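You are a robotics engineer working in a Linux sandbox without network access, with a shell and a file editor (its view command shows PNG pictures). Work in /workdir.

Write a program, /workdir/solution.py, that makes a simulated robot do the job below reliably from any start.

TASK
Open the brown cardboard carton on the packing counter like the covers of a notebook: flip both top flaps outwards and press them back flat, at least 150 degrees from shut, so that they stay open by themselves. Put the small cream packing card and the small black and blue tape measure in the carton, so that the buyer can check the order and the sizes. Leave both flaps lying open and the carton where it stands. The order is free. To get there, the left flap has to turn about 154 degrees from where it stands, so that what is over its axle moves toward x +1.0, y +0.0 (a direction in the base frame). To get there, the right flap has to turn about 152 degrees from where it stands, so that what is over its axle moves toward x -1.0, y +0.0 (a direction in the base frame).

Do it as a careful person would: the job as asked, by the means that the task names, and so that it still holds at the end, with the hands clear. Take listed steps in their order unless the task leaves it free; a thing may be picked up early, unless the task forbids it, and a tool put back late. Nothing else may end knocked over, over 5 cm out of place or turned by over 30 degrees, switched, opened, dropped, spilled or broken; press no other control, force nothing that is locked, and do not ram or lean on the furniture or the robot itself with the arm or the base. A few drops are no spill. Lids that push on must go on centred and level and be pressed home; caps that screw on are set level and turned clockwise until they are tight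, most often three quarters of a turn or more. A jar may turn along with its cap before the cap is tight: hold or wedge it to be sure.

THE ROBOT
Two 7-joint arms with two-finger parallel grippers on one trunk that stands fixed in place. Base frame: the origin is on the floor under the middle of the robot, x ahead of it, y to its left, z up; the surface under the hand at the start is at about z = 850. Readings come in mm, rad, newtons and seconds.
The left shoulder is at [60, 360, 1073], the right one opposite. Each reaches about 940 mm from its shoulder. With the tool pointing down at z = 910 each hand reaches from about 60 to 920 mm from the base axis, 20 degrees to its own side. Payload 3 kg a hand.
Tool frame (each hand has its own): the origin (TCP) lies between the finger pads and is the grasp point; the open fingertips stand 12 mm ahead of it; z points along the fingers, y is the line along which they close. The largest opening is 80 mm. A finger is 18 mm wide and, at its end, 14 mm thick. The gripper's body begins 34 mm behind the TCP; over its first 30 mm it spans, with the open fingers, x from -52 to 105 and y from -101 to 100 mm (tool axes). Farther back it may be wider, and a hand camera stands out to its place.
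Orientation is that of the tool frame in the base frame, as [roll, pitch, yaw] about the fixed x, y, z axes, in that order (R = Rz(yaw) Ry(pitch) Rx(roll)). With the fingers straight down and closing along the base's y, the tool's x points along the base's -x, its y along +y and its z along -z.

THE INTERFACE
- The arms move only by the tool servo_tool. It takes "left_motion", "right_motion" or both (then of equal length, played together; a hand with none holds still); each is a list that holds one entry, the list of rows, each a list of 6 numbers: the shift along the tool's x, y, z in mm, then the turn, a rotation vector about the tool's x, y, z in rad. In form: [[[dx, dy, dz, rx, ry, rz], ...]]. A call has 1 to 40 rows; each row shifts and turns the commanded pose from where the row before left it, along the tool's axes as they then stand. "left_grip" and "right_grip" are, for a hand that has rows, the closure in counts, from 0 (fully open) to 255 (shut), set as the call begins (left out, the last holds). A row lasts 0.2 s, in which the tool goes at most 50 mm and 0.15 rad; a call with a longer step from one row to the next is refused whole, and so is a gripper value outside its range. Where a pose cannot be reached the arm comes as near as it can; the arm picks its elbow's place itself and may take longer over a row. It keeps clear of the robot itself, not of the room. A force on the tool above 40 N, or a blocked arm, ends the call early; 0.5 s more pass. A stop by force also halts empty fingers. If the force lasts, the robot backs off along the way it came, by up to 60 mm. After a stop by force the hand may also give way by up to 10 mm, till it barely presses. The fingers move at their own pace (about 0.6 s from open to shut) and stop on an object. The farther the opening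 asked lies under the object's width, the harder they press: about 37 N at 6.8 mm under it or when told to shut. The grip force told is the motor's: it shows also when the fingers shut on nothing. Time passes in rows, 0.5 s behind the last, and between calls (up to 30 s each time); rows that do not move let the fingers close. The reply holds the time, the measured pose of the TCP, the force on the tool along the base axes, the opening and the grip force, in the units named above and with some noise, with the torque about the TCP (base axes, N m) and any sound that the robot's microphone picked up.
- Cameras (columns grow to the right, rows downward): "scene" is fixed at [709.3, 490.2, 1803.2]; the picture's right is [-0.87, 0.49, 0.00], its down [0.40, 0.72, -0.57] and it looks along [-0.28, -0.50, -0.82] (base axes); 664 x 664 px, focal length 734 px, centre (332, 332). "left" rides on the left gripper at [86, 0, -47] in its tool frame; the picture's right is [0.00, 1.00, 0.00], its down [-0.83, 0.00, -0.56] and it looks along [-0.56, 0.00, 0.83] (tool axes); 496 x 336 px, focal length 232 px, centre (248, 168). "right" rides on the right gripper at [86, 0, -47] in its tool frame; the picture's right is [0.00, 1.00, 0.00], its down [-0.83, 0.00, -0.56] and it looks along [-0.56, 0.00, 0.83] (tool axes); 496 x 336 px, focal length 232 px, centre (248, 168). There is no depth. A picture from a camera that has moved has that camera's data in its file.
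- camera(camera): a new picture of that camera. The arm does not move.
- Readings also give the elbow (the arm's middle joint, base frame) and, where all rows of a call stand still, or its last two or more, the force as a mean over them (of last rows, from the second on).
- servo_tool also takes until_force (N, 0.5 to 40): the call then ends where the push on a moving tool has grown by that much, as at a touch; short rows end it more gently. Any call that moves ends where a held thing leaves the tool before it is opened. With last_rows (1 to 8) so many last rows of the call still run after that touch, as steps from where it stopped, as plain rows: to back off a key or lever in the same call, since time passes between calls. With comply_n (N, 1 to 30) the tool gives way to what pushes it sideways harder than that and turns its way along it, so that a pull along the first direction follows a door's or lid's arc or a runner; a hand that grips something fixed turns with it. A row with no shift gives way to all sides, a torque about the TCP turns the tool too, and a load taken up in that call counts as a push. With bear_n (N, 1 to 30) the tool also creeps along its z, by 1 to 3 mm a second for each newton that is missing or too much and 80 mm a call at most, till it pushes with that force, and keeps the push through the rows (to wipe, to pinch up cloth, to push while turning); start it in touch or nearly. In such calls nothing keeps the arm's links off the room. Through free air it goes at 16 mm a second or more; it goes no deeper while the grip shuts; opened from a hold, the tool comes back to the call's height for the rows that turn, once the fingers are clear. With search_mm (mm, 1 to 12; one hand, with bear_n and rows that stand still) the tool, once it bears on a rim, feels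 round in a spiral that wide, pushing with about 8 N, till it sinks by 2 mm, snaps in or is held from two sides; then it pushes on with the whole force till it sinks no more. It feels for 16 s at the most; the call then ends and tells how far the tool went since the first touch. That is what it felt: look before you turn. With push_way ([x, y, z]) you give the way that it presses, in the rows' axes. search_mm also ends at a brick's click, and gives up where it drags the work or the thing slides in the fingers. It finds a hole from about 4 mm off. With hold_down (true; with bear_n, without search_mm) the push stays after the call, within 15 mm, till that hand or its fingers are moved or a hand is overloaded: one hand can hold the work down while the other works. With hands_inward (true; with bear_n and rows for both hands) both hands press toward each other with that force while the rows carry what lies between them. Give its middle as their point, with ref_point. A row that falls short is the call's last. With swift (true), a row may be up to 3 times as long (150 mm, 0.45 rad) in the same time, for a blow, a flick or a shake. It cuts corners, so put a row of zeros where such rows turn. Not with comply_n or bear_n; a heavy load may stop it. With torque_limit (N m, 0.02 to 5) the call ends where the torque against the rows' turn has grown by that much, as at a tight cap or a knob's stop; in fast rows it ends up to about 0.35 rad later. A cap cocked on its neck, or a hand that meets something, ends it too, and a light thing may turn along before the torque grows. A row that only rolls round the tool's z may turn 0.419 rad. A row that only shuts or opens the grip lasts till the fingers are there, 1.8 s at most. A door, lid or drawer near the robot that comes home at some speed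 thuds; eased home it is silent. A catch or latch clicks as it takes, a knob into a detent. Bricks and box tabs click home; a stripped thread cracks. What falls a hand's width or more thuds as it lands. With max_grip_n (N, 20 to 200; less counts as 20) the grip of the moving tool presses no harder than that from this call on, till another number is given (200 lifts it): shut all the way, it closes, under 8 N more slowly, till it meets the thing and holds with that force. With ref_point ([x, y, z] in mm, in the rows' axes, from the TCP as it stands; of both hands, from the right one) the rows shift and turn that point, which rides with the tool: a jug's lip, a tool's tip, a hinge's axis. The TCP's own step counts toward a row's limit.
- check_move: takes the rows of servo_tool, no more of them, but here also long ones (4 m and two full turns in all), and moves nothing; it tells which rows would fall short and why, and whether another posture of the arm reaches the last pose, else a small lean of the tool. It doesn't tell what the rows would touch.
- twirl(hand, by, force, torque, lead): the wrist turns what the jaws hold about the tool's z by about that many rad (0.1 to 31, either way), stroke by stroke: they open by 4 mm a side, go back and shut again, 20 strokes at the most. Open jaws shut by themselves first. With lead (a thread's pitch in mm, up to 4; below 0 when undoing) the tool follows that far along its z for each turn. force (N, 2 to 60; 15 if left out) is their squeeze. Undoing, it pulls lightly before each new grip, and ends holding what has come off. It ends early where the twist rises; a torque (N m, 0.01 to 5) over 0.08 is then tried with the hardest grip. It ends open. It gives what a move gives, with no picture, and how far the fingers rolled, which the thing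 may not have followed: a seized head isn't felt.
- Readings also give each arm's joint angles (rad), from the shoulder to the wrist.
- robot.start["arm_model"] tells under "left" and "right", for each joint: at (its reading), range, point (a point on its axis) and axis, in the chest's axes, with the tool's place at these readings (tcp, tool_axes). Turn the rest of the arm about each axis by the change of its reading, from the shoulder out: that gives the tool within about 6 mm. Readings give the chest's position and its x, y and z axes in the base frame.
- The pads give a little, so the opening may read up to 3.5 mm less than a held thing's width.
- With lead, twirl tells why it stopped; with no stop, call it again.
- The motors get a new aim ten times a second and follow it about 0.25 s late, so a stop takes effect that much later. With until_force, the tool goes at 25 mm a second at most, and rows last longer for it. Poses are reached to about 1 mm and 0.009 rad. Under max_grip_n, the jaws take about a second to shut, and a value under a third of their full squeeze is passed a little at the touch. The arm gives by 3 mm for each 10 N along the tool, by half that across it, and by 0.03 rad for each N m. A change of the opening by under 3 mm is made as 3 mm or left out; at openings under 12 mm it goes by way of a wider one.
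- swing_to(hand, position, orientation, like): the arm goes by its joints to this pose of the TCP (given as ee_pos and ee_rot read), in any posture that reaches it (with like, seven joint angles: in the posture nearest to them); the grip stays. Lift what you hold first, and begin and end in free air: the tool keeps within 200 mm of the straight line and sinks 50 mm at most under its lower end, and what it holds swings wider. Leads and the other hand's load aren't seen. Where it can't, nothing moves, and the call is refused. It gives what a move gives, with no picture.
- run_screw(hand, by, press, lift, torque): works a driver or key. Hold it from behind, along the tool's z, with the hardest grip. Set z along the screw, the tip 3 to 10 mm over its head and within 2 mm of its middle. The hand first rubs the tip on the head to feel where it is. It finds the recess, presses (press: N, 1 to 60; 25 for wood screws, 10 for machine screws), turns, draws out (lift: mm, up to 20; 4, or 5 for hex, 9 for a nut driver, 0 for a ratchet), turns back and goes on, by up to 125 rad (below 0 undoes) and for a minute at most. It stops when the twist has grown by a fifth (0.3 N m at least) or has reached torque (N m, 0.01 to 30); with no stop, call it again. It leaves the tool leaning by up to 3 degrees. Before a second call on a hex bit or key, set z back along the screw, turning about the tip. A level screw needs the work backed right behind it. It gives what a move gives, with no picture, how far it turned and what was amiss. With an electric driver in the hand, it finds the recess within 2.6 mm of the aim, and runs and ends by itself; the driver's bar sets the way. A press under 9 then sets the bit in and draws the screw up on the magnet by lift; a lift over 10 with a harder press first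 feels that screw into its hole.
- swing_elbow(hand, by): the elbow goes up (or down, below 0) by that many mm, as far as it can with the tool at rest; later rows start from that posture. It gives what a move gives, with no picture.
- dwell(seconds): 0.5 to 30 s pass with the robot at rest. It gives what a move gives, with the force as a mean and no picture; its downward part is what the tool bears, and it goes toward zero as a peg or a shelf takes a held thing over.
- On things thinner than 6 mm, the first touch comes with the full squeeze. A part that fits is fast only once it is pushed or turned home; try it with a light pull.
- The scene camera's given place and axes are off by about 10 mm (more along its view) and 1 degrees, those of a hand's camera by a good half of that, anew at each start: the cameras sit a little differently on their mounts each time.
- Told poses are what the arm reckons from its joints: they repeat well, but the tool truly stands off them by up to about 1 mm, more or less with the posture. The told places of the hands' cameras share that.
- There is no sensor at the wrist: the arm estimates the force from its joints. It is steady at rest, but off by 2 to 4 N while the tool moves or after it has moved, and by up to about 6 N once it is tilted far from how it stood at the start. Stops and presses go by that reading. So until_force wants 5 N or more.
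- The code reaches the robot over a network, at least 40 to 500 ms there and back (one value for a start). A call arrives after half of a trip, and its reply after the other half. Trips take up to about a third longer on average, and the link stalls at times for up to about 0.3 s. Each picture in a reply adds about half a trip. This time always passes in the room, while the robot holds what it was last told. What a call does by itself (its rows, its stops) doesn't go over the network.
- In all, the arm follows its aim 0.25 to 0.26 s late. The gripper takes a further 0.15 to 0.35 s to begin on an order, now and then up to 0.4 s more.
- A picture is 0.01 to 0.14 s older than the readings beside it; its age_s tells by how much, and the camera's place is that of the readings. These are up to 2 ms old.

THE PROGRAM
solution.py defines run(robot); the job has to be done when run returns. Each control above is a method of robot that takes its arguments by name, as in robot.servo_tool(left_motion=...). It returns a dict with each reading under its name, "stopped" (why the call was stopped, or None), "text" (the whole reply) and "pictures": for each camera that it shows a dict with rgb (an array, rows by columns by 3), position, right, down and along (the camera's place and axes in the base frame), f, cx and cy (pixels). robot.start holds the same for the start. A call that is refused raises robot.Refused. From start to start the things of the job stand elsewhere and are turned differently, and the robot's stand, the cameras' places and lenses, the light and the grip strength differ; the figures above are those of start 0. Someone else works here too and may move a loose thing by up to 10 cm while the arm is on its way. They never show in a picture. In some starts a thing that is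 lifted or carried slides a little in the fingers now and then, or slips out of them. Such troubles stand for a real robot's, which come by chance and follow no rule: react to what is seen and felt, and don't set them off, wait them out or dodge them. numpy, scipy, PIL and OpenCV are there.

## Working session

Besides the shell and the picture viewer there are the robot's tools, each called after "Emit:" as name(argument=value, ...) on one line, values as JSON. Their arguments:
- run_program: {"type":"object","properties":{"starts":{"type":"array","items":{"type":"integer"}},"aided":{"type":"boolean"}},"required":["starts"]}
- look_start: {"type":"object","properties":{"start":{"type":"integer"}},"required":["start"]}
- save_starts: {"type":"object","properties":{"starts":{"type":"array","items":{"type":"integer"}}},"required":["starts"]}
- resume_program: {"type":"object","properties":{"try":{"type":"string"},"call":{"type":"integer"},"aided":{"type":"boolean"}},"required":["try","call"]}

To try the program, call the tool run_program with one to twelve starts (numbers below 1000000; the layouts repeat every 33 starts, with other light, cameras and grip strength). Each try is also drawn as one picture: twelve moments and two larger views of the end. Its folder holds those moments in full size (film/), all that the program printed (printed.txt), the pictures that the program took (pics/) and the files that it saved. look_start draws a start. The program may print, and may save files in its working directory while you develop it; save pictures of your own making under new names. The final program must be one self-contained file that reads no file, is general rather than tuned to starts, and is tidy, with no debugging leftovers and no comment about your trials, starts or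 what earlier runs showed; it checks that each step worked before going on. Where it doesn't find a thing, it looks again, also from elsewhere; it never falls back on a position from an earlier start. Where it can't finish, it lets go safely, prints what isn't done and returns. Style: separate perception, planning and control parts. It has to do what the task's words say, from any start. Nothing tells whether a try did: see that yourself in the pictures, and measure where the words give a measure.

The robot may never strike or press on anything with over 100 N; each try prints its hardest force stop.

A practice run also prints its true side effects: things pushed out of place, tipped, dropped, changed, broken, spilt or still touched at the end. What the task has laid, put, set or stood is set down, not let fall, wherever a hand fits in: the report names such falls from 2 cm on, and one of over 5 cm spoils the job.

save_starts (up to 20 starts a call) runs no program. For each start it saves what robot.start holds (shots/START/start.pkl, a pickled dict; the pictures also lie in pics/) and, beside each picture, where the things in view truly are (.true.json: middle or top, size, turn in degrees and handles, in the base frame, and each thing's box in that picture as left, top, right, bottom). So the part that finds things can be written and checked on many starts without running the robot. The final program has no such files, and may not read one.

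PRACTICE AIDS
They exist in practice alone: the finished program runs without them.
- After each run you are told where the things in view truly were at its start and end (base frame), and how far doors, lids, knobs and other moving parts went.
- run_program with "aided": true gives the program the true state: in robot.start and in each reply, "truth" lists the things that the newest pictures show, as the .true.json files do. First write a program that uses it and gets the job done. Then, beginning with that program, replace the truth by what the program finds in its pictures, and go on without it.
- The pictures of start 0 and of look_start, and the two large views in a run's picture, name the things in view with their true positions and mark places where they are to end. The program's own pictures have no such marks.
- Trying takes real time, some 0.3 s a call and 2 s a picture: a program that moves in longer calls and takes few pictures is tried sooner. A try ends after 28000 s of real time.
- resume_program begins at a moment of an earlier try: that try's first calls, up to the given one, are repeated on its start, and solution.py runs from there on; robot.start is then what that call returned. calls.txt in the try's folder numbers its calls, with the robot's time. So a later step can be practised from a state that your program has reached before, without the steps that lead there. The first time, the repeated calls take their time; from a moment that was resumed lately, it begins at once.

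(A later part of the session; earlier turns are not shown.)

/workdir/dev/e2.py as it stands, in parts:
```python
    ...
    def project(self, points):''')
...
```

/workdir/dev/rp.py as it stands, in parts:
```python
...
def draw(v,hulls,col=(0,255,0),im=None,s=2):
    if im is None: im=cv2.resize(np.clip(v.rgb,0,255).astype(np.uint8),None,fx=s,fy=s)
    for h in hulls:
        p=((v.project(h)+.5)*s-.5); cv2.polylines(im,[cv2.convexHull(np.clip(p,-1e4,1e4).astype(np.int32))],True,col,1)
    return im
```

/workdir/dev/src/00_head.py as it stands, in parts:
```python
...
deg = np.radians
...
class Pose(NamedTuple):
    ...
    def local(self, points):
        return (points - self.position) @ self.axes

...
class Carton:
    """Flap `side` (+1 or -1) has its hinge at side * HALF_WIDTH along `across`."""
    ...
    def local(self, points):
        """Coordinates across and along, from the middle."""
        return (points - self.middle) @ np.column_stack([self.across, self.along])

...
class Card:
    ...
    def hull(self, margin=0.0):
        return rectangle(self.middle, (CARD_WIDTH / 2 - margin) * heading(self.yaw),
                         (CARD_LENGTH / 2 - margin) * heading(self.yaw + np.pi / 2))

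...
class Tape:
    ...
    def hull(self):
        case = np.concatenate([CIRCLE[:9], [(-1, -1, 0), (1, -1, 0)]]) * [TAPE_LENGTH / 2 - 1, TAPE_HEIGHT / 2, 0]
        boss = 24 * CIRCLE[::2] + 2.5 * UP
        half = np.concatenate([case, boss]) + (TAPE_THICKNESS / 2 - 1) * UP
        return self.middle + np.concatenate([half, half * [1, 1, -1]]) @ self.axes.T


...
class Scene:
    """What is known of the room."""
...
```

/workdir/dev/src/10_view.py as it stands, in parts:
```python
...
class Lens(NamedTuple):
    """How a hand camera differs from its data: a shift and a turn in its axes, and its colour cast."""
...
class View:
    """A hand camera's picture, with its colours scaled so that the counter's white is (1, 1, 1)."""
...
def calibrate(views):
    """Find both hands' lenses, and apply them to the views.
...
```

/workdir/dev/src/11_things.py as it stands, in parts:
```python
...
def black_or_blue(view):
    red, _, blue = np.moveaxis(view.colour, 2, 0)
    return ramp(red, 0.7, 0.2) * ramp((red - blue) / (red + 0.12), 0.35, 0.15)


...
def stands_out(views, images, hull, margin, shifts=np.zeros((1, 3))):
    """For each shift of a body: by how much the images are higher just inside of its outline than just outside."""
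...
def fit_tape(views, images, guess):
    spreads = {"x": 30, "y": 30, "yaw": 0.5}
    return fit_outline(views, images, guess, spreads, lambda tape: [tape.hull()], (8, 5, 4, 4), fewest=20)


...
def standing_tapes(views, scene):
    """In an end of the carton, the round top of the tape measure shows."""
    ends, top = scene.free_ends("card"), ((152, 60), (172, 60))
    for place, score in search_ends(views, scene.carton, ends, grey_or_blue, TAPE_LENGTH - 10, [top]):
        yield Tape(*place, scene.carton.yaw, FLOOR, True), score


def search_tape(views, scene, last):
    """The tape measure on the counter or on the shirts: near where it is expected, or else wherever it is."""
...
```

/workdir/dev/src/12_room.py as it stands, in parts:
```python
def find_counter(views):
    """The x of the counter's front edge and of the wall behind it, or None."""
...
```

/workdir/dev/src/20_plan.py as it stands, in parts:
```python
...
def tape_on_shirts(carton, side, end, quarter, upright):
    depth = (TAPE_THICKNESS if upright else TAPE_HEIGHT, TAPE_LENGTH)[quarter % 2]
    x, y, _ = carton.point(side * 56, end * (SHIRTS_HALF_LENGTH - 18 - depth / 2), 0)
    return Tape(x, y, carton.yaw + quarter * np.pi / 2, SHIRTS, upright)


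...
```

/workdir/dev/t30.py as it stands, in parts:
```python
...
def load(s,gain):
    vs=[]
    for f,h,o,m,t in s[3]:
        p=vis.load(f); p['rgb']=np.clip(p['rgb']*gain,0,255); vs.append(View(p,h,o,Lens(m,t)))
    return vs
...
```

View /workdir/dev/z411.png

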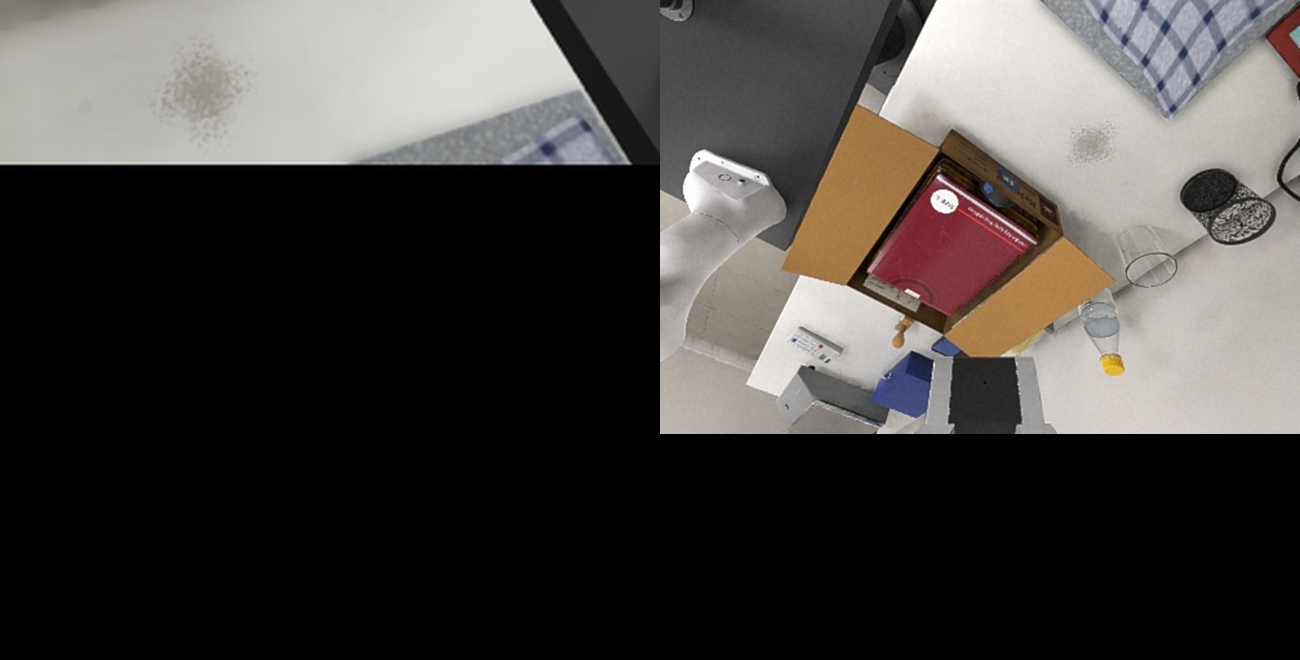

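Emit:
run_program(starts=[416,417,418,419,421,422,423,424,425,427,428])

```text
start 416: the program ran to its end; ended at 243 s after 118 calls; force stops 0; side effects: none; picture: runs/091_start416/film.png
truly, at the start (base frame, mm): left flap middle [572.0, 121.0, 952.0], turned to 10.8 degrees (shut 0.0, open 170.0); right flap middle [453.0, 85.0, 954.0], turned to 12.9 degrees (shut 0.0, open 170.0); packing card middle [410.0, -370.0, 850.0], turned -90.0 degrees; unsealed red-marked Brivenn t-shirt carton middle [513.0, 103.0, 895.0], turned -163.0 degrees; tape measure middle [530.0, 385.0, 883.0], turned 165.0 degrees; lid middle [800.0, 150.0, 1060.0], turned -90.0 degrees; bagged t-shirt middle [512.0, 101.0, 917.0]; rubber stamp middle [580.0, -280.0, 889.0], turned -90.0 degrees; bagged t-shirt middle [512.0, 104.0, 892.0]; iron plug middle [885.0, 490.0, 1050.0], turned -90.0 degrees; water bottle middle [800.0, 150.0, 956.0], turned -90.0 degrees; bagged t-shirt middle [512.0, 106.0, 867.0]; tumbler middle [800.0, 270.0, 896.0], turned -90.0 degrees; ink pad middle [760.0, -270.0, 858.0], turned -90.0 degrees; pen pot middle [810.0, 410.0, 899.0], turned -90.0 degrees
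truly, at the end (base frame, mm): left flap middle [680.0, 153.0, 955.0], turned to 166.2 degrees (shut 0.0, open 170.0); right flap middle [346.0, 53.0, 953.0], turned to 167.4 degrees (shut 0.0, open 170.0); packing card middle [552.0, -45.0, 892.0], turned 18.0 degrees; unsealed red-marked Brivenn t-shirt carton middle [513.0, 103.0, 895.0], turned -163.0 degrees; tape measure middle [465.0, 258.0, 887.0], turned 17.0 degrees
truly, parts that move: left flap turns from 0 (shut) to 170 (open) degrees: 10.8 at the start, 2.2 to 166.2 on the way, 166.2 at the end; right flap turns from 0 (shut) to 170 (open) degrees: 12.9 at the start, 12.9 to 167.4 on the way, 167.4 at the end; cash box key turns from 0 (shut) to 90 (open) degrees: 0 at the start, 0 to 0 on the way, 0 at the end; cash box lid turns from 0 (shut) to 105 (open) degrees: -0 at the start, -0 to -0 on the way, -0 at the end; iron heat dial turns from 0 (shut) to 270 (open) degrees: 0 at the start, 0 to 0 on the way, 0 at the end; top packing counter drawer slides from 0 (shut) to 488 (open) mm: 0 at the start, 0 to 0 on the way, 0 at the end
Done.

start 417: the program ran to its end; ended at 381 s after 195 calls; force stops 0; side effects: none; picture: runs/091_start417/film.png
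truly, at the start (base frame, mm): left flap middle [621.0, 96.0, 952.0], turned to 10.8 degrees (shut 0.0, open 170.0); right flap middle [503.0, 60.0, 954.0], turned to 12.9 degrees (shut 0.0, open 170.0); packing card middle [410.0, -320.0, 850.0], turned -90.0 degrees; unsealed red-marked Brivenn t-shirt carton middle [562.0, 78.0, 895.0], turned -163.0 degrees; tape measure middle [440.0, 401.0, 883.0], turned -117.0 degrees; rubber stamp middle [580.0, -230.0, 889.0], turned -90.0 degrees; bagged t-shirt middle [561.0, 75.0, 917.0]; bagged t-shirt middle [561.0, 78.0, 892.0]; ink pad middle [760.0, -220.0, 858.0], turned -90.0 degrees; lid middle [800.0, 200.0, 1060.0], turned -90.0 degrees; cash box key middle [656.0, -459.0, 886.0], turned to 0.0 degrees (shut 0.0, open 90.0)
truly, at the end (base frame, mm): left flap middle [728.0, 129.0, 954.0], turned to 167.1 degrees (shut 0.0, open 170.0); right flap middle [394.0, 26.0, 954.0], turned to 166.8 degrees (shut 0.0, open 170.0); packing card middle [602.0, -72.0, 892.0], turned 18.0 degrees; unsealed red-marked Brivenn t-shirt carton middle [561.0, 77.0, 895.0], turned -163.0 degrees; tape measure middle [512.0, 232.0, 887.0], turned -163.0 degrees; rubber stamp middle [580.0, -230.0, 889.0], turned -90.0 degrees; lid middle [800.0, 200.0, 1060.0], turned -90.0 degrees
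truly, parts that move: left flap turns from 0 (shut) to 170 (open) degrees: 10.8 at the start, 3.6 to 167.1 on the way, 167.1 at the end; right flap turns from 0 (shut) to 170 (open) degrees: 12.9 at the start, 12.9 to 166.8 on the way, 166.8 at the end; cash box key turns from 0 (shut) to 90 (open) degrees: 0 at the start, 0 to 0 on the way, 0 at the end; cash box lid turns from 0 (shut) to 105 (open) degrees: -0 at the start, -0 to -0 on the way, -0 at the end; top packing counter drawer slides from 0 (shut) to 488 (open) mm: 0 at the start, 0 to 0 on the way, 0 at the end
put the tape measure in: it has slipped out of the fingers
Done.

start 418: the program ran to its end; ended at 299 s after 158 calls; force stops 0; side effects: none; picture: runs/091_start418/film.png
truly, at the start (base frame, mm): left flap middle [668.0, 113.0, 952.0], turned to 10.8 degrees (shut 0.0, open 170.0); right flap middle [552.0, 159.0, 954.0], turned to 12.9 degrees (shut 0.0, open 170.0); packing card middle [460.0, -370.0, 850.0], turned -90.0 degrees; unsealed red-marked Brivenn t-shirt carton middle [610.0, 136.0, 895.0], turned 159.0 degrees; tape measure middle [385.0, 332.0, 883.0], turned 132.0 degrees; bagged t-shirt middle [608.0, 135.0, 917.0]; bagged t-shirt middle [610.0, 137.0, 892.0]; handkerchief middle [529.0, 632.0, 863.0], its own corners [[704.0, 448.0, 865.0], [708.0, 784.0, 862.0], [373.0, 802.0, 864.0], [369.0, 465.0, 863.0]], 100% lying open; tabletop ironing board middle [530.0, 630.0, 856.0], turned 90.0 degrees; bagged t-shirt middle [611.0, 139.0, 867.0]; rubber stamp middle [630.0, -280.0, 889.0], turned -90.0 degrees; lid middle [850.0, 150.0, 1060.0], turned -90.0 degrees
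truly, at the end (base frame, mm): left flap middle [770.0, 72.0, 954.0], turned to 166.7 degrees (shut 0.0, open 170.0); right flap middle [446.0, 201.0, 955.0], turned to 165.5 degrees (shut 0.0, open 170.0); packing card middle [541.0, -14.0, 888.0], turned -22.0 degrees; unsealed red-marked Brivenn t-shirt carton middle [608.0, 137.0, 895.0], turned 158.0 degrees; tape measure middle [666.0, 286.0, 887.0], turned 160.0 degrees; rubber stamp middle [630.0, -280.0, 889.0], turned -90.0 degrees
truly, parts that move: left flap turns from 0 (shut) to 170 (open) degrees: 10.8 at the start, 10.8 to 166.7 on the way, 166.7 at the end; right flap turns from 0 (shut) to 170 (open) degrees: 12.9 at the start, 0.6 to 165.5 on the way, 165.5 at the end; iron heat dial turns from 0 (shut) to 270 (open) degrees: 0 at the start, 0 to 0 on the way, 0 at the end; top packing counter drawer slides from 0 (shut) to 488 (open) mm: 0 at the start, 0 to 0 on the way, 0 at the end; cash box key turns from 0 (shut) to 90 (open) degrees: 0 at the start, 0 to 0 on the way, 0 at the end; cash box lid turns from 0 (shut) to 105 (open) degrees: -0 at the start, -0 to -0 on the way, -0 at the end
Done.

start 419: the program ran to its end; ended at 330 s after 158 calls; force stops 0; side effects: none; picture: runs/091_start419/film.png
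truly, at the start (base frame, mm): left flap middle [727.0, -15.0, 952.0], turned to 10.8 degrees (shut 0.0, open 170.0); right flap middle [669.0, 95.0, 954.0], turned to 12.9 degrees (shut 0.0, open 170.0); packing card middle [610.0, -420.0, 850.0], turned -90.0 degrees; unsealed red-marked Brivenn t-shirt carton middle [698.0, 40.0, 895.0], turned 118.0 degrees; tape measure middle [807.0, 304.0, 883.0], turned -58.0 degrees; bagged t-shirt middle [695.0, 41.0, 917.0]; bagged t-shirt middle [698.0, 41.0, 892.0]; bagged t-shirt middle [701.0, 41.0, 867.0]
truly, at the end (base frame, mm): left flap middle [778.0, -114.0, 952.0], turned to 168.5 degrees (shut 0.0, open 170.0); right flap middle [617.0, 196.0, 955.0], turned to 166.0 degrees (shut 0.0, open 170.0); packing card middle [555.0, -43.0, 888.0], turned -63.0 degrees; unsealed red-marked Brivenn t-shirt carton middle [697.0, 41.0, 895.0], turned 117.0 degrees; tape measure middle [843.0, 116.0, 887.0], turned -62.0 degrees
truly, parts that move: left flap turns from 0 (shut) to 170 (open) degrees: 10.8 at the start, 10.8 to 168.5 on the way, 168.5 at the end; right flap turns from 0 (shut) to 170 (open) degrees: 12.9 at the start, 0.8 to 166 on the way, 166 at the end; top packing counter drawer slides from 0 (shut) to 488 (open) mm: 0 at the start, 0 to 0 on the way, 0 at the end; cash box key turns from 0 (shut) to 90 (open) degrees: 0 at the start, 0 to 0 on the way, 0 at the end; cash box lid turns from 0 (shut) to 105 (open) degrees: -0 at the start, -0 to -0 on the way, -0 at the end
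put the card in: the card is not where it was
Done.

start 421: the program ran to its end; ended at 249 s after 118 calls; force stops 0; side effects: none; picture: runs/091_start421/film.png
truly, at the start (base frame, mm): left flap middle [723.0, 22.0, 952.0], turned to 10.8 degrees (shut 0.0, open 170.0); right flap middle [689.0, -98.0, 954.0], turned to 12.9 degrees (shut 0.0, open 170.0); packing card middle [610.0, -420.0, 850.0], turned -90.0 degrees; unsealed red-marked Brivenn t-shirt carton middle [706.0, -38.0, 895.0], turned -106.0 degrees; tape measure middle [812.0, 323.0, 883.0], turned 135.0 degrees; bagged t-shirt middle [707.0, -40.0, 917.0]; bagged t-shirt middle [705.0, -38.0, 892.0]; bagged t-shirt middle [703.0, -37.0, 867.0]
truly, at the end (base frame, mm): left flap middle [755.0, 131.0, 955.0], turned to 165.8 degrees (shut 0.0, open 170.0); right flap middle [657.0, -204.0, 954.0], turned to 166.8 degrees (shut 0.0, open 170.0); packing card middle [840.0, -107.0, 890.0], turned -107.0 degrees; unsealed red-marked Brivenn t-shirt carton middle [706.0, -37.0, 895.0], turned -106.0 degrees; tape measure middle [549.0, 8.0, 887.0], turned -106.0 degrees
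truly, parts that move: left flap turns from 0 (shut) to 170 (open) degrees: 10.8 at the start, 2.7 to 165.8 on the way, 165.8 at the end; right flap turns from 0 (shut) to 170 (open) degrees: 12.9 at the start, 12.9 to 166.8 on the way, 166.8 at the end; top packing counter drawer slides from 0 (shut) to 488 (open) mm: 0 at the start, 0 to 0 on the way, 0 at the end; cash box key turns from 0 (shut) to 90 (open) degrees: 0 at the start, 0 to 0 on the way, 0 at the end; cash box lid turns from 0 (shut) to 105 (open) degrees: -0 at the start, -0 to -0 on the way, -0 at the end
Done.

start 422: the program ran to its end; ended at 223 s after 130 calls; force stops 0; side effects: none; picture: runs/091_start422/film.png
truly, at the start (base frame, mm): left flap middle [532.0, 100.0, 952.0], turned to 10.8 degrees (shut 0.0, open 170.0); right flap middle [408.0, 100.0, 954.0], turned to 12.9 degrees (shut 0.0, open 170.0); packing card middle [360.0, -320.0, 850.0], turned -90.0 degrees; unsealed red-marked Brivenn t-shirt carton middle [470.0, 100.0, 895.0], turned -180.0 degrees; tape measure middle [424.0, 371.0, 883.0], turned 163.0 degrees; bagged t-shirt middle [468.0, 98.0, 917.0]; bagged t-shirt middle [469.0, 101.0, 892.0]; lid middle [750.0, 200.0, 1060.0], turned -90.0 degrees; rubber stamp middle [530.0, -230.0, 889.0], turned -90.0 degrees; bagged t-shirt middle [470.0, 103.0, 867.0]; water bottle middle [750.0, 200.0, 956.0], turned -90.0 degrees
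truly, at the end (base frame, mm): left flap middle [648.0, 99.0, 954.0], turned to 167.1 degrees (shut 0.0, open 170.0); right flap middle [297.0, 99.0, 951.0], turned to 169.4 degrees (shut 0.0, open 170.0); packing card middle [496.0, -66.0, 888.0], turned 0.0 degrees; unsealed red-marked Brivenn t-shirt carton middle [473.0, 99.0, 895.0], turned 180.0 degrees; tape measure middle [472.0, 264.0, 887.0], turned 180.0 degrees; rubber stamp middle [530.0, -230.0, 889.0], turned -90.0 degrees
truly, parts that move: left flap turns from 0 (shut) to 170 (open) degrees: 10.8 at the start, 2.6 to 167.1 on the way, 167.1 at the end; right flap turns from 0 (shut) to 170 (open) degrees: 12.9 at the start, 12.9 to 169.4 on the way, 169.4 at the end; cash box key turns from 0 (shut) to 90 (open) degrees: 0 at the start, 0 to 0 on the way, 0 at the end; cash box lid turns from 0 (shut) to 105 (open) degrees: -0 at the start, -0 to -0 on the way, -0 at the end; top packing counter drawer slides from 0 (shut) to 488 (open) mm: 0 at the start, 0 to 0 on the way, 0 at the end
Done.

start 423: the program ran to its end; ended at 273 s after 136 calls; force stops 0; side effects: none; picture: runs/091_start423/film.png
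truly, at the start (base frame, mm): left flap middle [715.0, -52.0, 952.0], turned to 10.8 degrees (shut 0.0, open 170.0); right flap middle [592.0, -34.0, 954.0], turned to 12.9 degrees (shut 0.0, open 170.0); packing card middle [460.0, -420.0, 850.0], turned -90.0 degrees; unsealed red-marked Brivenn t-shirt carton middle [654.0, -43.0, 895.0], turned 172.0 degrees; tape measure middle [563.0, 256.0, 883.0], turned -66.0 degrees; lid middle [850.0, 100.0, 1060.0], turned -90.0 degrees; rubber stamp middle [630.0, -330.0, 889.0], turned -90.0 degrees; bagged t-shirt middle [652.0, -45.0, 917.0]; water bottle middle [850.0, 100.0, 956.0], turned -90.0 degrees; bagged t-shirt middle [653.0, -42.0, 892.0]; ink pad middle [810.0, -320.0, 858.0], turned -90.0 degrees; cash box key middle [706.0, -559.0, 886.0], turned to 0.0 degrees (shut 0.0, open 90.0); bagged t-shirt middle [655.0, -40.0, 867.0]; cash box lid middle [791.0, -560.0, 913.0], turned to -0.0 degrees (shut 0.0, open 105.0); calculator middle [470.0, -620.0, 860.0], turned -98.0 degrees
truly, at the end (base frame, mm): left flap middle [824.0, -71.0, 952.0], turned to 169.0 degrees (shut 0.0, open 170.0); right flap middle [479.0, -14.0, 956.0], turned to 165.0 degrees (shut 0.0, open 170.0); packing card middle [633.0, -207.0, 888.0], turned -9.0 degrees; unsealed red-marked Brivenn t-shirt carton middle [651.0, -43.0, 895.0], turned 171.0 degrees; tape measure middle [677.0, 118.0, 887.0], turned 170.0 degrees; lid middle [856.0, 147.0, 1060.0], turned -90.0 degrees; rubber stamp middle [630.0, -330.0, 889.0], turned -90.0 degrees
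truly, parts that move: left flap turns from 0 (shut) to 170 (open) degrees: 10.8 at the start, 10.8 to 169 on the way, 169 at the end; right flap turns from 0 (shut) to 170 (open) degrees: 12.9 at the start, 0.1 to 165 on the way, 165 at the end; cash box key turns from 0 (shut) to 90 (open) degrees: 0 at the start, 0 to 0 on the way, 0 at the end; cash box lid turns from 0 (shut) to 105 (open) degrees: -0 at the start, -0 to -0 on the way, -0 at the end; top packing counter drawer slides from 0 (shut) to 488 (open) mm: 0 at the start, 0 to 0 on the way, 0 at the end
Done.

start 424: the program ran to its end; ended at 282 s after 137 calls; force stops 0; side effects: none; picture: runs/091_start424/film.png
truly, at the start (base frame, mm): left flap middle [631.0, 235.0, 952.0], turned to 10.8 degrees (shut 0.0, open 170.0); right flap middle [535.0, 155.0, 954.0], turned to 12.9 degrees (shut 0.0, open 170.0); packing card middle [460.0, -270.0, 850.0], turned -90.0 degrees; unsealed red-marked Brivenn t-shirt carton middle [583.0, 195.0, 895.0], turned -140.0 degrees; tape measure middle [453.0, 482.0, 883.0], turned -164.0 degrees; bagged t-shirt middle [583.0, 192.0, 917.0]; bagged t-shirt middle [582.0, 195.0, 892.0]; rubber stamp middle [630.0, -180.0, 889.0], turned -90.0 degrees; bagged t-shirt middle [581.0, 198.0, 867.0]; lid middle [850.0, 250.0, 1060.0], turned -90.0 degrees
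truly, at the end (base frame, mm): left flap middle [717.0, 307.0, 954.0], turned to 166.6 degrees (shut 0.0, open 170.0); right flap middle [448.0, 83.0, 952.0], turned to 169.1 degrees (shut 0.0, open 170.0); packing card middle [685.0, 64.0, 889.0], turned 40.0 degrees; unsealed red-marked Brivenn t-shirt carton middle [583.0, 195.0, 895.0], turned -140.0 degrees; tape measure middle [477.0, 321.0, 887.0], turned -139.0 degrees; rubber stamp middle [630.0, -180.0, 889.0], turned -90.0 degrees
truly, parts that move: left flap turns from 0 (shut) to 170 (open) degrees: 10.8 at the start, 2.2 to 166.6 on the way, 166.6 at the end; right flap turns from 0 (shut) to 170 (open) degrees: 12.9 at the start, 12.9 to 169.1 on the way, 169.1 at the end; cash box key turns from 0 (shut) to 90 (open) degrees: 0 at the start, 0 to 0 on the way, 0 at the end; cash box lid turns from 0 (shut) to 105 (open) degrees: -0 at the start, -0 to -0 on the way, -0 at the end; top packing counter drawer slides from 0 (shut) to 488 (open) mm: 0 at the start, 0 to 0 on the way, 0 at the end
Done.

start 425: the program ran to its end; ended at 285 s after 177 calls; force stops 0; side effects: none; picture: runs/091_start425/film.png
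truly, at the start (base frame, mm): left flap middle [510.0, 8.0, 952.0], turned to 10.8 degrees (shut 0.0, open 170.0); right flap middle [387.0, 22.0, 954.0], turned to 12.9 degrees (shut 0.0, open 170.0); packing card middle [360.0, -370.0, 850.0], turned -90.0 degrees; unsealed red-marked Brivenn t-shirt carton middle [449.0, 15.0, 895.0], turned 173.0 degrees; tape measure middle [650.0, 270.0, 883.0], turned 29.0 degrees; lid middle [750.0, 150.0, 1060.0], turned -90.0 degrees; iron plug middle [835.0, 490.0, 1050.0], turned -90.0 degrees; water bottle middle [750.0, 150.0, 956.0], turned -90.0 degrees; rubber stamp middle [530.0, -280.0, 889.0], turned -90.0 degrees; bagged t-shirt middle [447.0, 13.0, 917.0]; tumbler middle [750.0, 270.0, 896.0], turned -90.0 degrees; bagged t-shirt middle [448.0, 16.0, 892.0]; pen pot middle [760.0, 410.0, 899.0], turned -90.0 degrees; ink pad middle [710.0, -270.0, 858.0], turned -90.0 degrees
truly, at the end (base frame, mm): left flap middle [623.0, -7.0, 955.0], turned to 166.3 degrees (shut 0.0, open 170.0); right flap middle [276.0, 36.0, 954.0], turned to 166.9 degrees (shut 0.0, open 170.0); packing card middle [464.0, 179.0, 888.0], turned 173.0 degrees; unsealed red-marked Brivenn t-shirt carton middle [450.0, 15.0, 895.0], turned 173.0 degrees; tape measure middle [379.0, -70.0, 962.0], turned 82.0 degrees
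truly, parts that move: left flap turns from 0 (shut) to 170 (open) degrees: 10.8 at the start, 1.4 to 166.3 on the way, 166.3 at the end; right flap turns from 0 (shut) to 170 (open) degrees: 12.9 at the start, 12.9 to 166.9 on the way, 166.9 at the end; cash box key turns from 0 (shut) to 90 (open) degrees: 0 at the start, 0 to 0 on the way, 0 at the end; cash box lid turns from 0 (shut) to 105 (open) degrees: -0 at the start, -0 to -0 on the way, -0 at the end; top packing counter drawer slides from 0 (shut) to 488 (open) mm: 0 at the start, 0 to 0 on the way, 0 at the end
put the card in: the card is not where it was
Done.

start 427: the program ran to its end; ended at 276 s after 152 calls; force stops 0; side effects: none; picture: runs/091_start427/film.png
truly, at the start (base frame, mm): left flap middle [539.0, 109.0, 952.0], turned to 10.8 degrees (shut 0.0, open 170.0); right flap middle [457.0, 202.0, 954.0], turned to 12.9 degrees (shut 0.0, open 170.0); packing card middle [410.0, -270.0, 850.0], turned -90.0 degrees; unsealed red-marked Brivenn t-shirt carton middle [498.0, 155.0, 895.0], turned 131.0 degrees; tape measure middle [475.0, 489.0, 883.0], turned -156.0 degrees; lid middle [800.0, 250.0, 1060.0], turned -90.0 degrees; bagged t-shirt middle [495.0, 155.0, 917.0]; rubber stamp middle [580.0, -180.0, 889.0], turned -90.0 degrees; bagged t-shirt middle [498.0, 156.0, 892.0]; bagged t-shirt middle [500.0, 157.0, 867.0]
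truly, at the end (base frame, mm): left flap middle [610.0, 23.0, 954.0], turned to 166.8 degrees (shut 0.0, open 170.0); right flap middle [383.0, 289.0, 955.0], turned to 166.1 degrees (shut 0.0, open 170.0); packing card middle [377.0, 59.0, 892.0], turned -48.0 degrees; unsealed red-marked Brivenn t-shirt carton middle [497.0, 156.0, 895.0], turned 131.0 degrees; tape measure middle [618.0, 262.0, 887.0], turned 130.0 degrees
truly, parts that move: left flap turns from 0 (shut) to 170 (open) degrees: 10.8 at the start, 10.8 to 166.8 on the way, 166.8 at the end; right flap turns from 0 (shut) to 170 (open) degrees: 12.9 at the start, 0.7 to 166.1 on the way, 166.1 at the end; cash box key turns from 0 (shut) to 90 (open) degrees: 0 at the start, 0 to 0 on the way, 0 at the end; cash box lid turns from 0 (shut) to 105 (open) degrees: -0 at the start, -0 to -0 on the way, -0 at the end; top packing counter drawer slides from 0 (shut) to 488 (open) mm: 0 at the start, 0 to 0 on the way, 0 at the end
Done.

start 428: the program ran to its end; ended at 263 s after 132 calls; force stops 0; side effects: none; picture: runs/091_start428/film.png
truly, at the start (base frame, mm): left flap middle [532.0, 50.0, 952.0], turned to 10.8 degrees (shut 0.0, open 170.0); right flap middle [408.0, 50.0, 954.0], turned to 12.9 degrees (shut 0.0, open 170.0); packing card middle [360.0, -370.0, 850.0], turned -90.0 degrees; unsealed red-marked Brivenn t-shirt carton middle [470.0, 50.0, 895.0], turned -180.0 degrees; tape measure middle [455.0, 297.0, 883.0], turned -12.0 degrees; lid middle [750.0, 150.0, 1060.0], turned -90.0 degrees; rubber stamp middle [530.0, -280.0, 889.0], turned -90.0 degrees; water bottle middle [750.0, 150.0, 956.0], turned -90.0 degrees; bagged t-shirt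 middle [468.0, 48.0, 917.0]; tumbler middle [750.0, 270.0, 896.0], turned -90.0 degrees; bagged t-shirt middle [469.0, 51.0, 892.0]; ink pad middle [710.0, -270.0, 858.0], turned -90.0 degrees; pen pot middle [760.0, 410.0, 899.0], turned -90.0 degrees; bagged t-shirt middle [470.0, 53.0, 867.0]; tape dispenser middle [760.0, -70.0, 886.0], turned -90.0 degrees; cash box key middle [606.0, -509.0, 886.0], turned to 0.0 degrees (shut 0.0, open 90.0)
truly, at the end (base frame, mm): left flap middle [646.0, 50.0, 954.0], turned to 166.8 degrees (shut 0.0, open 170.0); right flap middle [296.0, 50.0, 952.0], turned to 168.7 degrees (shut 0.0, open 170.0); packing card middle [503.0, -114.0, 888.0], turned 0.0 degrees; unsealed red-marked Brivenn t-shirt carton middle [471.0, 50.0, 895.0], turned -180.0 degrees; tape measure middle [471.0, 214.0, 887.0], turned -180.0 degrees; rubber stamp middle [530.0, -280.0, 889.0], turned -90.0 degrees
truly, parts that move: left flap turns from 0 (shut) to 170 (open) degrees: 10.8 at the start, 2.5 to 166.8 on the way, 166.8 at the end; right flap turns from 0 (shut) to 170 (open) degrees: 12.9 at the start, 12.9 to 168.7 on the way, 168.7 at the end; cash box key turns from 0 (shut) to 90 (open) degrees: 0 at the start, 0 to 0 on the way, 0 at the end; cash box lid turns from 0 (shut) to 105 (open) degrees: -0 at the start, -0 to -0 on the way, -0 at the end; top packing counter drawer slides from 0 (shut) to 488 (open) mm: 0 at the start, 0 to 0 on the way, 0 at the end; iron heat dial turns from 0 (shut) to 270 (open) degrees: 0 at the start, 0 to 0 on the way, 0 at the end
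put the tape measure in: the tape is not where it was
Done.
```

View /workdir/runs/091_start425/film.png

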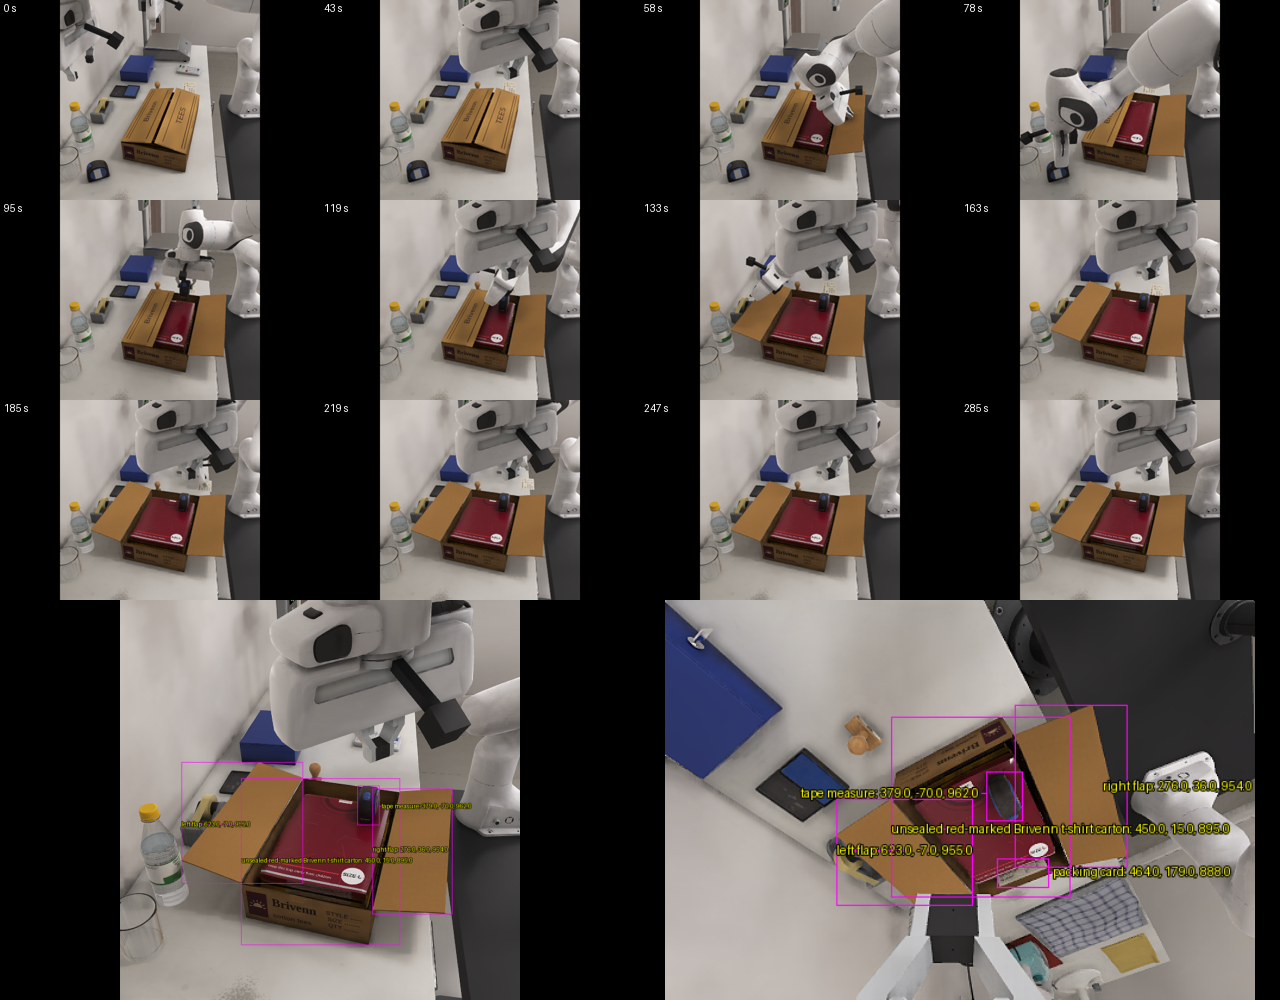

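```bash
cd /workdir; cat dev/rp.py | head -60; sed -n '1,95p' dev/debug.py | cut -c1-200
```

```text
import glob,time,sys,pickle,os
os.chdir('/workdir/dev')
exec(''.join(open(f).read() for f in sorted(glob.glob('src/[012]*.py'))))
import vis
np.set_printoptions(precision=1,suppress=True,linewidth=200)
def T(tr,k):
    r=[t for n,t in tr.items() if k in n]; return r[0] if r else None
def unplain(x):
    if isinstance(x,tuple) and len(x)==2 and isinstance(x[0],str) and x[0]=='Scene': x[1].setdefault('shoulders',None); x[1].setdefault('unseen',set())
    if isinstance(x,tuple) and len(x)==2 and isinstance(x[1],dict): return globals()[x[0]](**{k:unplain(v) for k,v in x[1].items()})
    return x
def rundir(n): return n if os.path.isdir(n) else '../runs/'+n
def recs(d): return pickle.load(open(rundir(d)+'/rec.pkl','rb'))
def picfile(d,n,h):
    fs=sorted(glob.glob(rundir(d)+'/pics/*.png')); return f'{rundir(d)}/pics/000_{h}.png' if n==0 else [f for f in fs if '/000_' not in f][n-1]
def getviews(d,r): return [View(vis.load(picfile(d,f,h)),h,o,Lens(m,t)) for f,h,o,m,t in r['views']]
def get(d,i):
    r=recs(d)[i]; return getviews(d,r),[unplain(a) for a in r['args']],r
def draw(v,hulls,col=(0,255,0),im=None,s=2):
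    if im is None: im=cv2.resize(np.clip(v.rgb,0,255).astype(np.uint8),None,fx=s,fy=s)
    for h in hulls:
        p=((v.project(h)+.5)*s-.5); cv2.polylines(im,[cv2.convexHull(np.clip(p,-1e4,1e4).astype(np.int32))],True,col,1)
    return im


# ---- dev only
import time as _time, os as _os
np.set_printoptions(precision=1, suppress=True, linewidth=200)
_LOG=open('log.txt','w'); _TR={}; _N=Counter()
def _log(*a): print(*a,file=_LOG,flush=True)
class _Robot:
    def __init__(s,r): s.r=r; s.start=r.start; s.Refused=r.Refused; s.note(r.start); s.t=0
    def note(s,rep):
        t=rep.get('truth')
        if t:
            for x in (t.get('things',t) if isinstance(t,dict) else t): _TR[x['name']]=x
    def __getattr__(s,name):
        def call(**k):
            _N['all']+=1; rep=getattr(s.r,name)(**k); s.note(rep); _N[name]+=1
            if name=='check_move':
                if 'fall short' in rep['text']: _log('      check',rep['text'].split('(',1)[-1][:90].replace('\n',' '))
            elif name!='camera':
                hs=[h for h in HANDS if h+'_motion' in k or k.get('hand')==h]
                if len(hs)==1:
                    h=hs[0]; _log('      #%d %5.1f %s'%(_N['all'],rep['time'],h[0]),len(k.get(h+'_motion',[[]])[0]),np.array(rep[h+'_ee_pos']),'F',rep[h+'_ft_force'],'w',rep[h+'_gripper_width'],'q',np
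            return rep
        return call
def _T(k):
    r=[t for n,t in _TR.items() if k in n]; return r[0] if r else None
import pickle as _pk, dataclasses as _dc
_REC=[]
_view=Arms.view
def _v(self,hand,reply):
    v=_view(self,hand,reply); v.tag=(_N['camera'],hand,self.opening(hand)); v.arms=self; return v
Arms.view=_v
def _plain(x):
    if _dc.is_dataclass(x): return (type(x).__name__,{f.name:_plain(getattr(x,f.name)) for f in _dc.fields(x)})
    return x
def _rec(name,views,a,r):
    _REC.append(dict(fn=name,views=[v.tag+tuple(v.arms.lenses[v.hand]) for v in views],args=[_plain(x) for x in a],res=_plain(r),truth=copy.deepcopy(_TR)))
def _wrap(name):
    f=globals()[name]
    def g(views,*a):
        t0=_time.time(); r=f(views,*a); s=''; _rec(name,views,a,r)
        if r and name=='find_carton':
            s=np.array([r.x,r.y,*np.degrees([r.yaw,r.plus_angle,r.minus_angle])]); t=_T('carton')
            if t: s=f"{s} err {np.array([r.x-t['centre'][0],r.y-t['centre'][1],np.degrees(folded(r.yaw-deg(t['yaw'])))])} true {_T('left flap')['now']} {_T('right flap')['now']}"
        elif r and name=='find_bottle':
            t=_T('water bottle'); s=f"{r.middle[:2]} true {t and (t['centre'],t['tilt'])}"
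        elif r:
            t=_T('packing card' if name=='find_card' else 'tape measure'); s=f"{r.middle} {np.degrees(r.yaw):.0f} {getattr(r,'upright','')}"
            if t: s+=f" err {np.array([*(r.middle-t['centre']),np.degrees(folded(r.yaw-deg(t['yaw']+90*(name=='find_card'))))])}"
        _log('   ','[%d]'%(len(_REC)-1),name,len(views),str(s) or None,'%.1fs'%(_time.time()-t0)); return r
    globals()[name]=g
for _n in ('find_carton','find_card','find_tape','find_bottle'): _wrap(_n)
FINDERS.update(tape=find_tape,card=find_card,carton=find_carton,bottle=find_bottle)
_fh=find_held_card
def find_held_card(view,pose):
    r=_fh(view,pose); held=scooped_card(1); k=_T('packing card')
    _REC.append(dict(fn='find_held_card',views=[view.tag+tuple(view.arms.lenses[view.hand])],args=[tuple(pose),held],res=r,truth=copy.deepcopy(_TR)))
    f=lambda h:(pose.placed(h).mean(0),np.round(pose.placed(h)[:,2].min(),1))
    _log('    [%d] held'%(len(_REC)-1),'seen',*(f(r) if r is not None else [None]),'true',k and (k['centre'],k['foot_top_z'][0])); return r
_choose=Job.choose
def _c(self,plans,load=None):
    t0=_time.time(); p,r=_choose(self,plans,load); _log('    plan',p.hand,p.start.position,'z',np.round(p.start.axes[:,2],2).tolist(),'cost %.0f room %.0f open %.0f'%(p.cost,p.room,p.opening),'%.1fs'%
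Job.choose=_c
for _n in ('open_flap','put_tape','put_card','wipe_card','take_stock','shift_bottle'):
    def _mk(n,f):
        def g(self,*a,**k):
            _log(n,*a)
            try: return f(self,*a,**k)
            except Setback as e: _log('  SETBACK',e); raise
        return g
    setattr(Job,_n,_mk(_n,getattr(Job,_n)))
_grip=Arms.grip
def _g(self,hand,opening):
    def show(tag):
        rep=self.robot.r.camera(camera='scene'); self.robot.note(rep); _N['camera']+=1; k=_T('packing card'); _log('    card',tag,k['centre'],k['tilt'],k['foot_top_z'])
    card=opening==AJAR and _TR and self.opening(hand)<5
    if card: show('before')
    _grip(self,hand,opening)
    if card: show('after')
Arms.grip=_g
_mv=Arms.move
def _m(self,hand,path,step=FAST,*a,**k):
    if _TR and len(path)==1 and step==SLOW and 8<self.opening(hand)<16:
        for p in path:
            _mv(self,hand,[p],step,*a,**k); rep=self.robot.r.camera(camera='scene'); self.robot.note(rep); _N['camera']+=1; c=_T('packing card'); _log('    card out',c['centre'],c['tilt'],c['foot_top_
    else: _mv(self,hand,path,step,*a,**k)
Arms.move=_m
_run=run
def run(robot):
    t0=_time.time()
    try: _run(_Robot(robot))
    finally: _pk.dump(_REC,open('rec.pkl','wb'))
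    _log('END',dict(_N),'%.0fs'%(_time.time()-t0))
```

```bash
cd /workdir; cat > dev/t70.py <<'E'
exec(open('/workdir/dev/rp.py').read())
d='../runs/091_start425'
fs=sorted(glob.glob(d+'/pics/*.png')); fs=[f for f in fs if 'scene' not in f]
hand=lambda f:'left' if 'left' in f else 'right'
first=[View(vis.load(f),hand(f),80 if '/000_' in f else 0,Lens()) for f in fs[:12]]
L=calibrate(first); edge,wall=find_counter(first)
carton=Carton(450,15,deg(-7),deg(166),deg(166))
for f in fs[12:]:
    v=View(vis.load(f),hand(f),0,L[hand(f)])
    sc=Scene(edge,wall,carton,None,{'tape','card'})
    t,s=max(standing_tapes([v],sc),key=lambda x:x[1])
    print(f.split('/')[-1],v.position,'best standing %.2f'%s,carton.local(t.middle))
E
python3 dev/t70.py | head -40
```

```text
021_left.png [ 414.4   17.2 1163.5] best standing -0.00 [ -84. -163.]
035_left.png [ 324.3  382.3 1334.6] best standing -0.01 [-84. 163.]
036_right.png [ 308.7 -366.  1346. ] best standing -0.01 [ -84. -163.]
041_left.png [ 699.   293.1 1027.5] best standing -0.50 [ -84. -163.]
046_left.png [712.4 305.3 954.9] best standing -0.50 [ -84. -163.]
058_left.png [ 388.3   -7.7 1102.7] best standing 0.75 [ -60. -163.]
063_left.png [ 321.8  380.5 1337.4] best standing 0.72 [ -40. -163.]
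064_right.png [ 308.5 -366.3 1345.9] best standing -0.01 [ -84. -163.]
068_right.png [ 485.3   41.5 1158.4] best standing 0.80 [ -84. -163.]
081_left.png [ 321.8  380.4 1337.4] best standing 0.75 [ -40. -163.]
082_right.png [ 311.4 -361.6 1345.3] best standing -0.01 [ -84. -163.]
087_right.png [ 328.1 -369.  1061. ] best standing -0.50 [ -84. -163.]
093_right.png [ 327.3 -367.   961.1] best standing -0.50 [ -84. -163.]
099_left.png [ 321.7  380.5 1337.4] best standing 0.74 [ -40. -163.]
100_right.png [ 315.  -360.5 1345. ] best standing -0.01 [ -84. -163.]
105_right.png [ 286.  -340.4 1061.6] best standing -0.50 [ -84. -163.]
110_right.png [ 284.6 -339.7  960.8] best standing -0.50 [ -84. -163.]
115_right.png [ 220.  -429.7 1060. ] best standing -0.50 [ -84. -163.]
118_right.png [ 241.1 -399.3 1061.7] best standing -0.50 [ -84. -163.]
123_right.png [ 240.1 -400.1  961. ] best standing -0.50 [ -84. -163.]
128_right.png [ 219.5 -429.7 1060.7] best standing -0.50 [ -84. -163.]
131_right.png [ 233.  -410.5 1061.5] best standing -0.50 [ -84. -163.]
136_right.png [ 232.5 -410.6  961.3] best standing -0.50 [ -84. -163.]
141_right.png [ 220.9 -430.1 1060.5] best standing -0.50 [ -84. -163.]
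144_right.png [ 224.3 -424.3 1061.1] best standing -0.50 [ -84. -163.]
149_right.png [ 225.1 -424.4  961.6] best standing -0.50 [ -84. -163.]
154_right.png [ 219.  -430.7 1061.5] best standing -0.50 [ -84. -163.]
157_right.png [ 224.9 -423.3 1060.3] best standing -0.50 [ -84. -163.]
162_right.png [ 224.9 -424.2  961.2] best standing -0.50 [ -84. -163.]
166_right.png [ 219.2 -430.2 1060.5] best standing -0.50 [ -84. -163.]
170_right.png [ 132.6 -462.1 1001. ] best standing -0.50 [ -84. -163.]
175_right.png [ 172.4 -431.7  968.1] best standing -0.50 [ -84. -163.]
187_left.png [ 322.1  379.2 1337. ] best standing 0.02 [  68. -163.]
196_right.png [ 497.5  168.4 1136.1] best standing 0.37 [ 12. 163.]
203_left.png [ 322.4  380.  1334.8] best standing 0.78 [ -40. -163.]
204_right.png [ 314.3 -360.9 1347.1] best standing -0.01 [ -84. -163.]
```

```bash
cd /workdir; cat > dev/t71.py <<'E'
exec(open('/workdir/dev/rp.py').read())
d='../runs/091_start425'
fs=sorted(glob.glob(d+'/pics/*.png')); fs=[f for f in fs if 'scene' not in f]
hand=lambda f:'left' if 'left' in f else 'right'
first=[View(vis.load(f),hand(f),80 if '/000_' in f else 0,Lens()) for f in fs[:12]]
L=calibrate(first); edge,wall=find_counter(first)
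def V(n,o=0):
    f=[f for f in fs if '/%03d_'%n in f][0]; return View(vis.load(f),hand(f),o,L[hand(f)])
ims=[]
for vs,far in (([V(58,54)],11),([V(63),V(64)],11),([V(81),V(82)],166),([V(203),V(204)],166)):
    carton=Carton(450,15,deg(-7),deg(far),deg(166))
    sc=Scene(edge,wall,carton,None,{'tape','card'}); last=tape_on_shirts(carton,-1,-1,1,True)
    images=[black_or_blue(v) for v in vs]
    t,s=fit_tape(vs,images,last); print(last.middle,'fit',t.middle,np.degrees(t.yaw),'%.2f'%s,'stands %.2f'%stands_out(vs,images,t.hull(),4.0)[0],'| search',search_tape(vs,sc,last))
    if len(ims)<3:
      for v in vs:
        im=draw(v,[t.hull()],s=3); p=(v.project(t.middle)*3).astype(int); im=np.pad(im,((200,200),(200,200),(0,0))); ims.append(im[p[1]:p[1]+400,p[0]:p[0]+400])
from PIL import Image
Image.fromarray(np.hstack(ims)).save('z425.png')
E
python3 dev/t71.py
```

```text
[384.2 -61.5 962.5] fit [383.4 -65.7 962.5] 87.19870690910098 0.76 stands 0.64 | search Tape(x=np.float64(379.5585594303225), y=np.float64(-65.18585062752067), yaw=np.float64(1.383193605226243), level=929.0, upright=True)
[384.2 -61.5 962.5] fit [380.1 -69.4 962.5] 85.03204540096523 0.50 stands 0.33 | search None
[384.2 -61.5 962.5] fit [381.8 -69.2 962.5] 91.77427394083439 0.65 stands 0.45 | search Tape(x=np.float64(381.84768068344516), y=np.float64(-69.41781108738941), yaw=np.float64(1.606162061111338), level=929.0, upright=True)
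[384.2 -61.5 962.5] fit [383.2 -71.  962.5] 87.80783615703432 0.65 stands 0.45 | search Tape(x=np.float64(383.1937639742482), y=np.float64(-71.02189151137861), yaw=np.float64(1.5411095361557012), level=929.0, upright=True)
```

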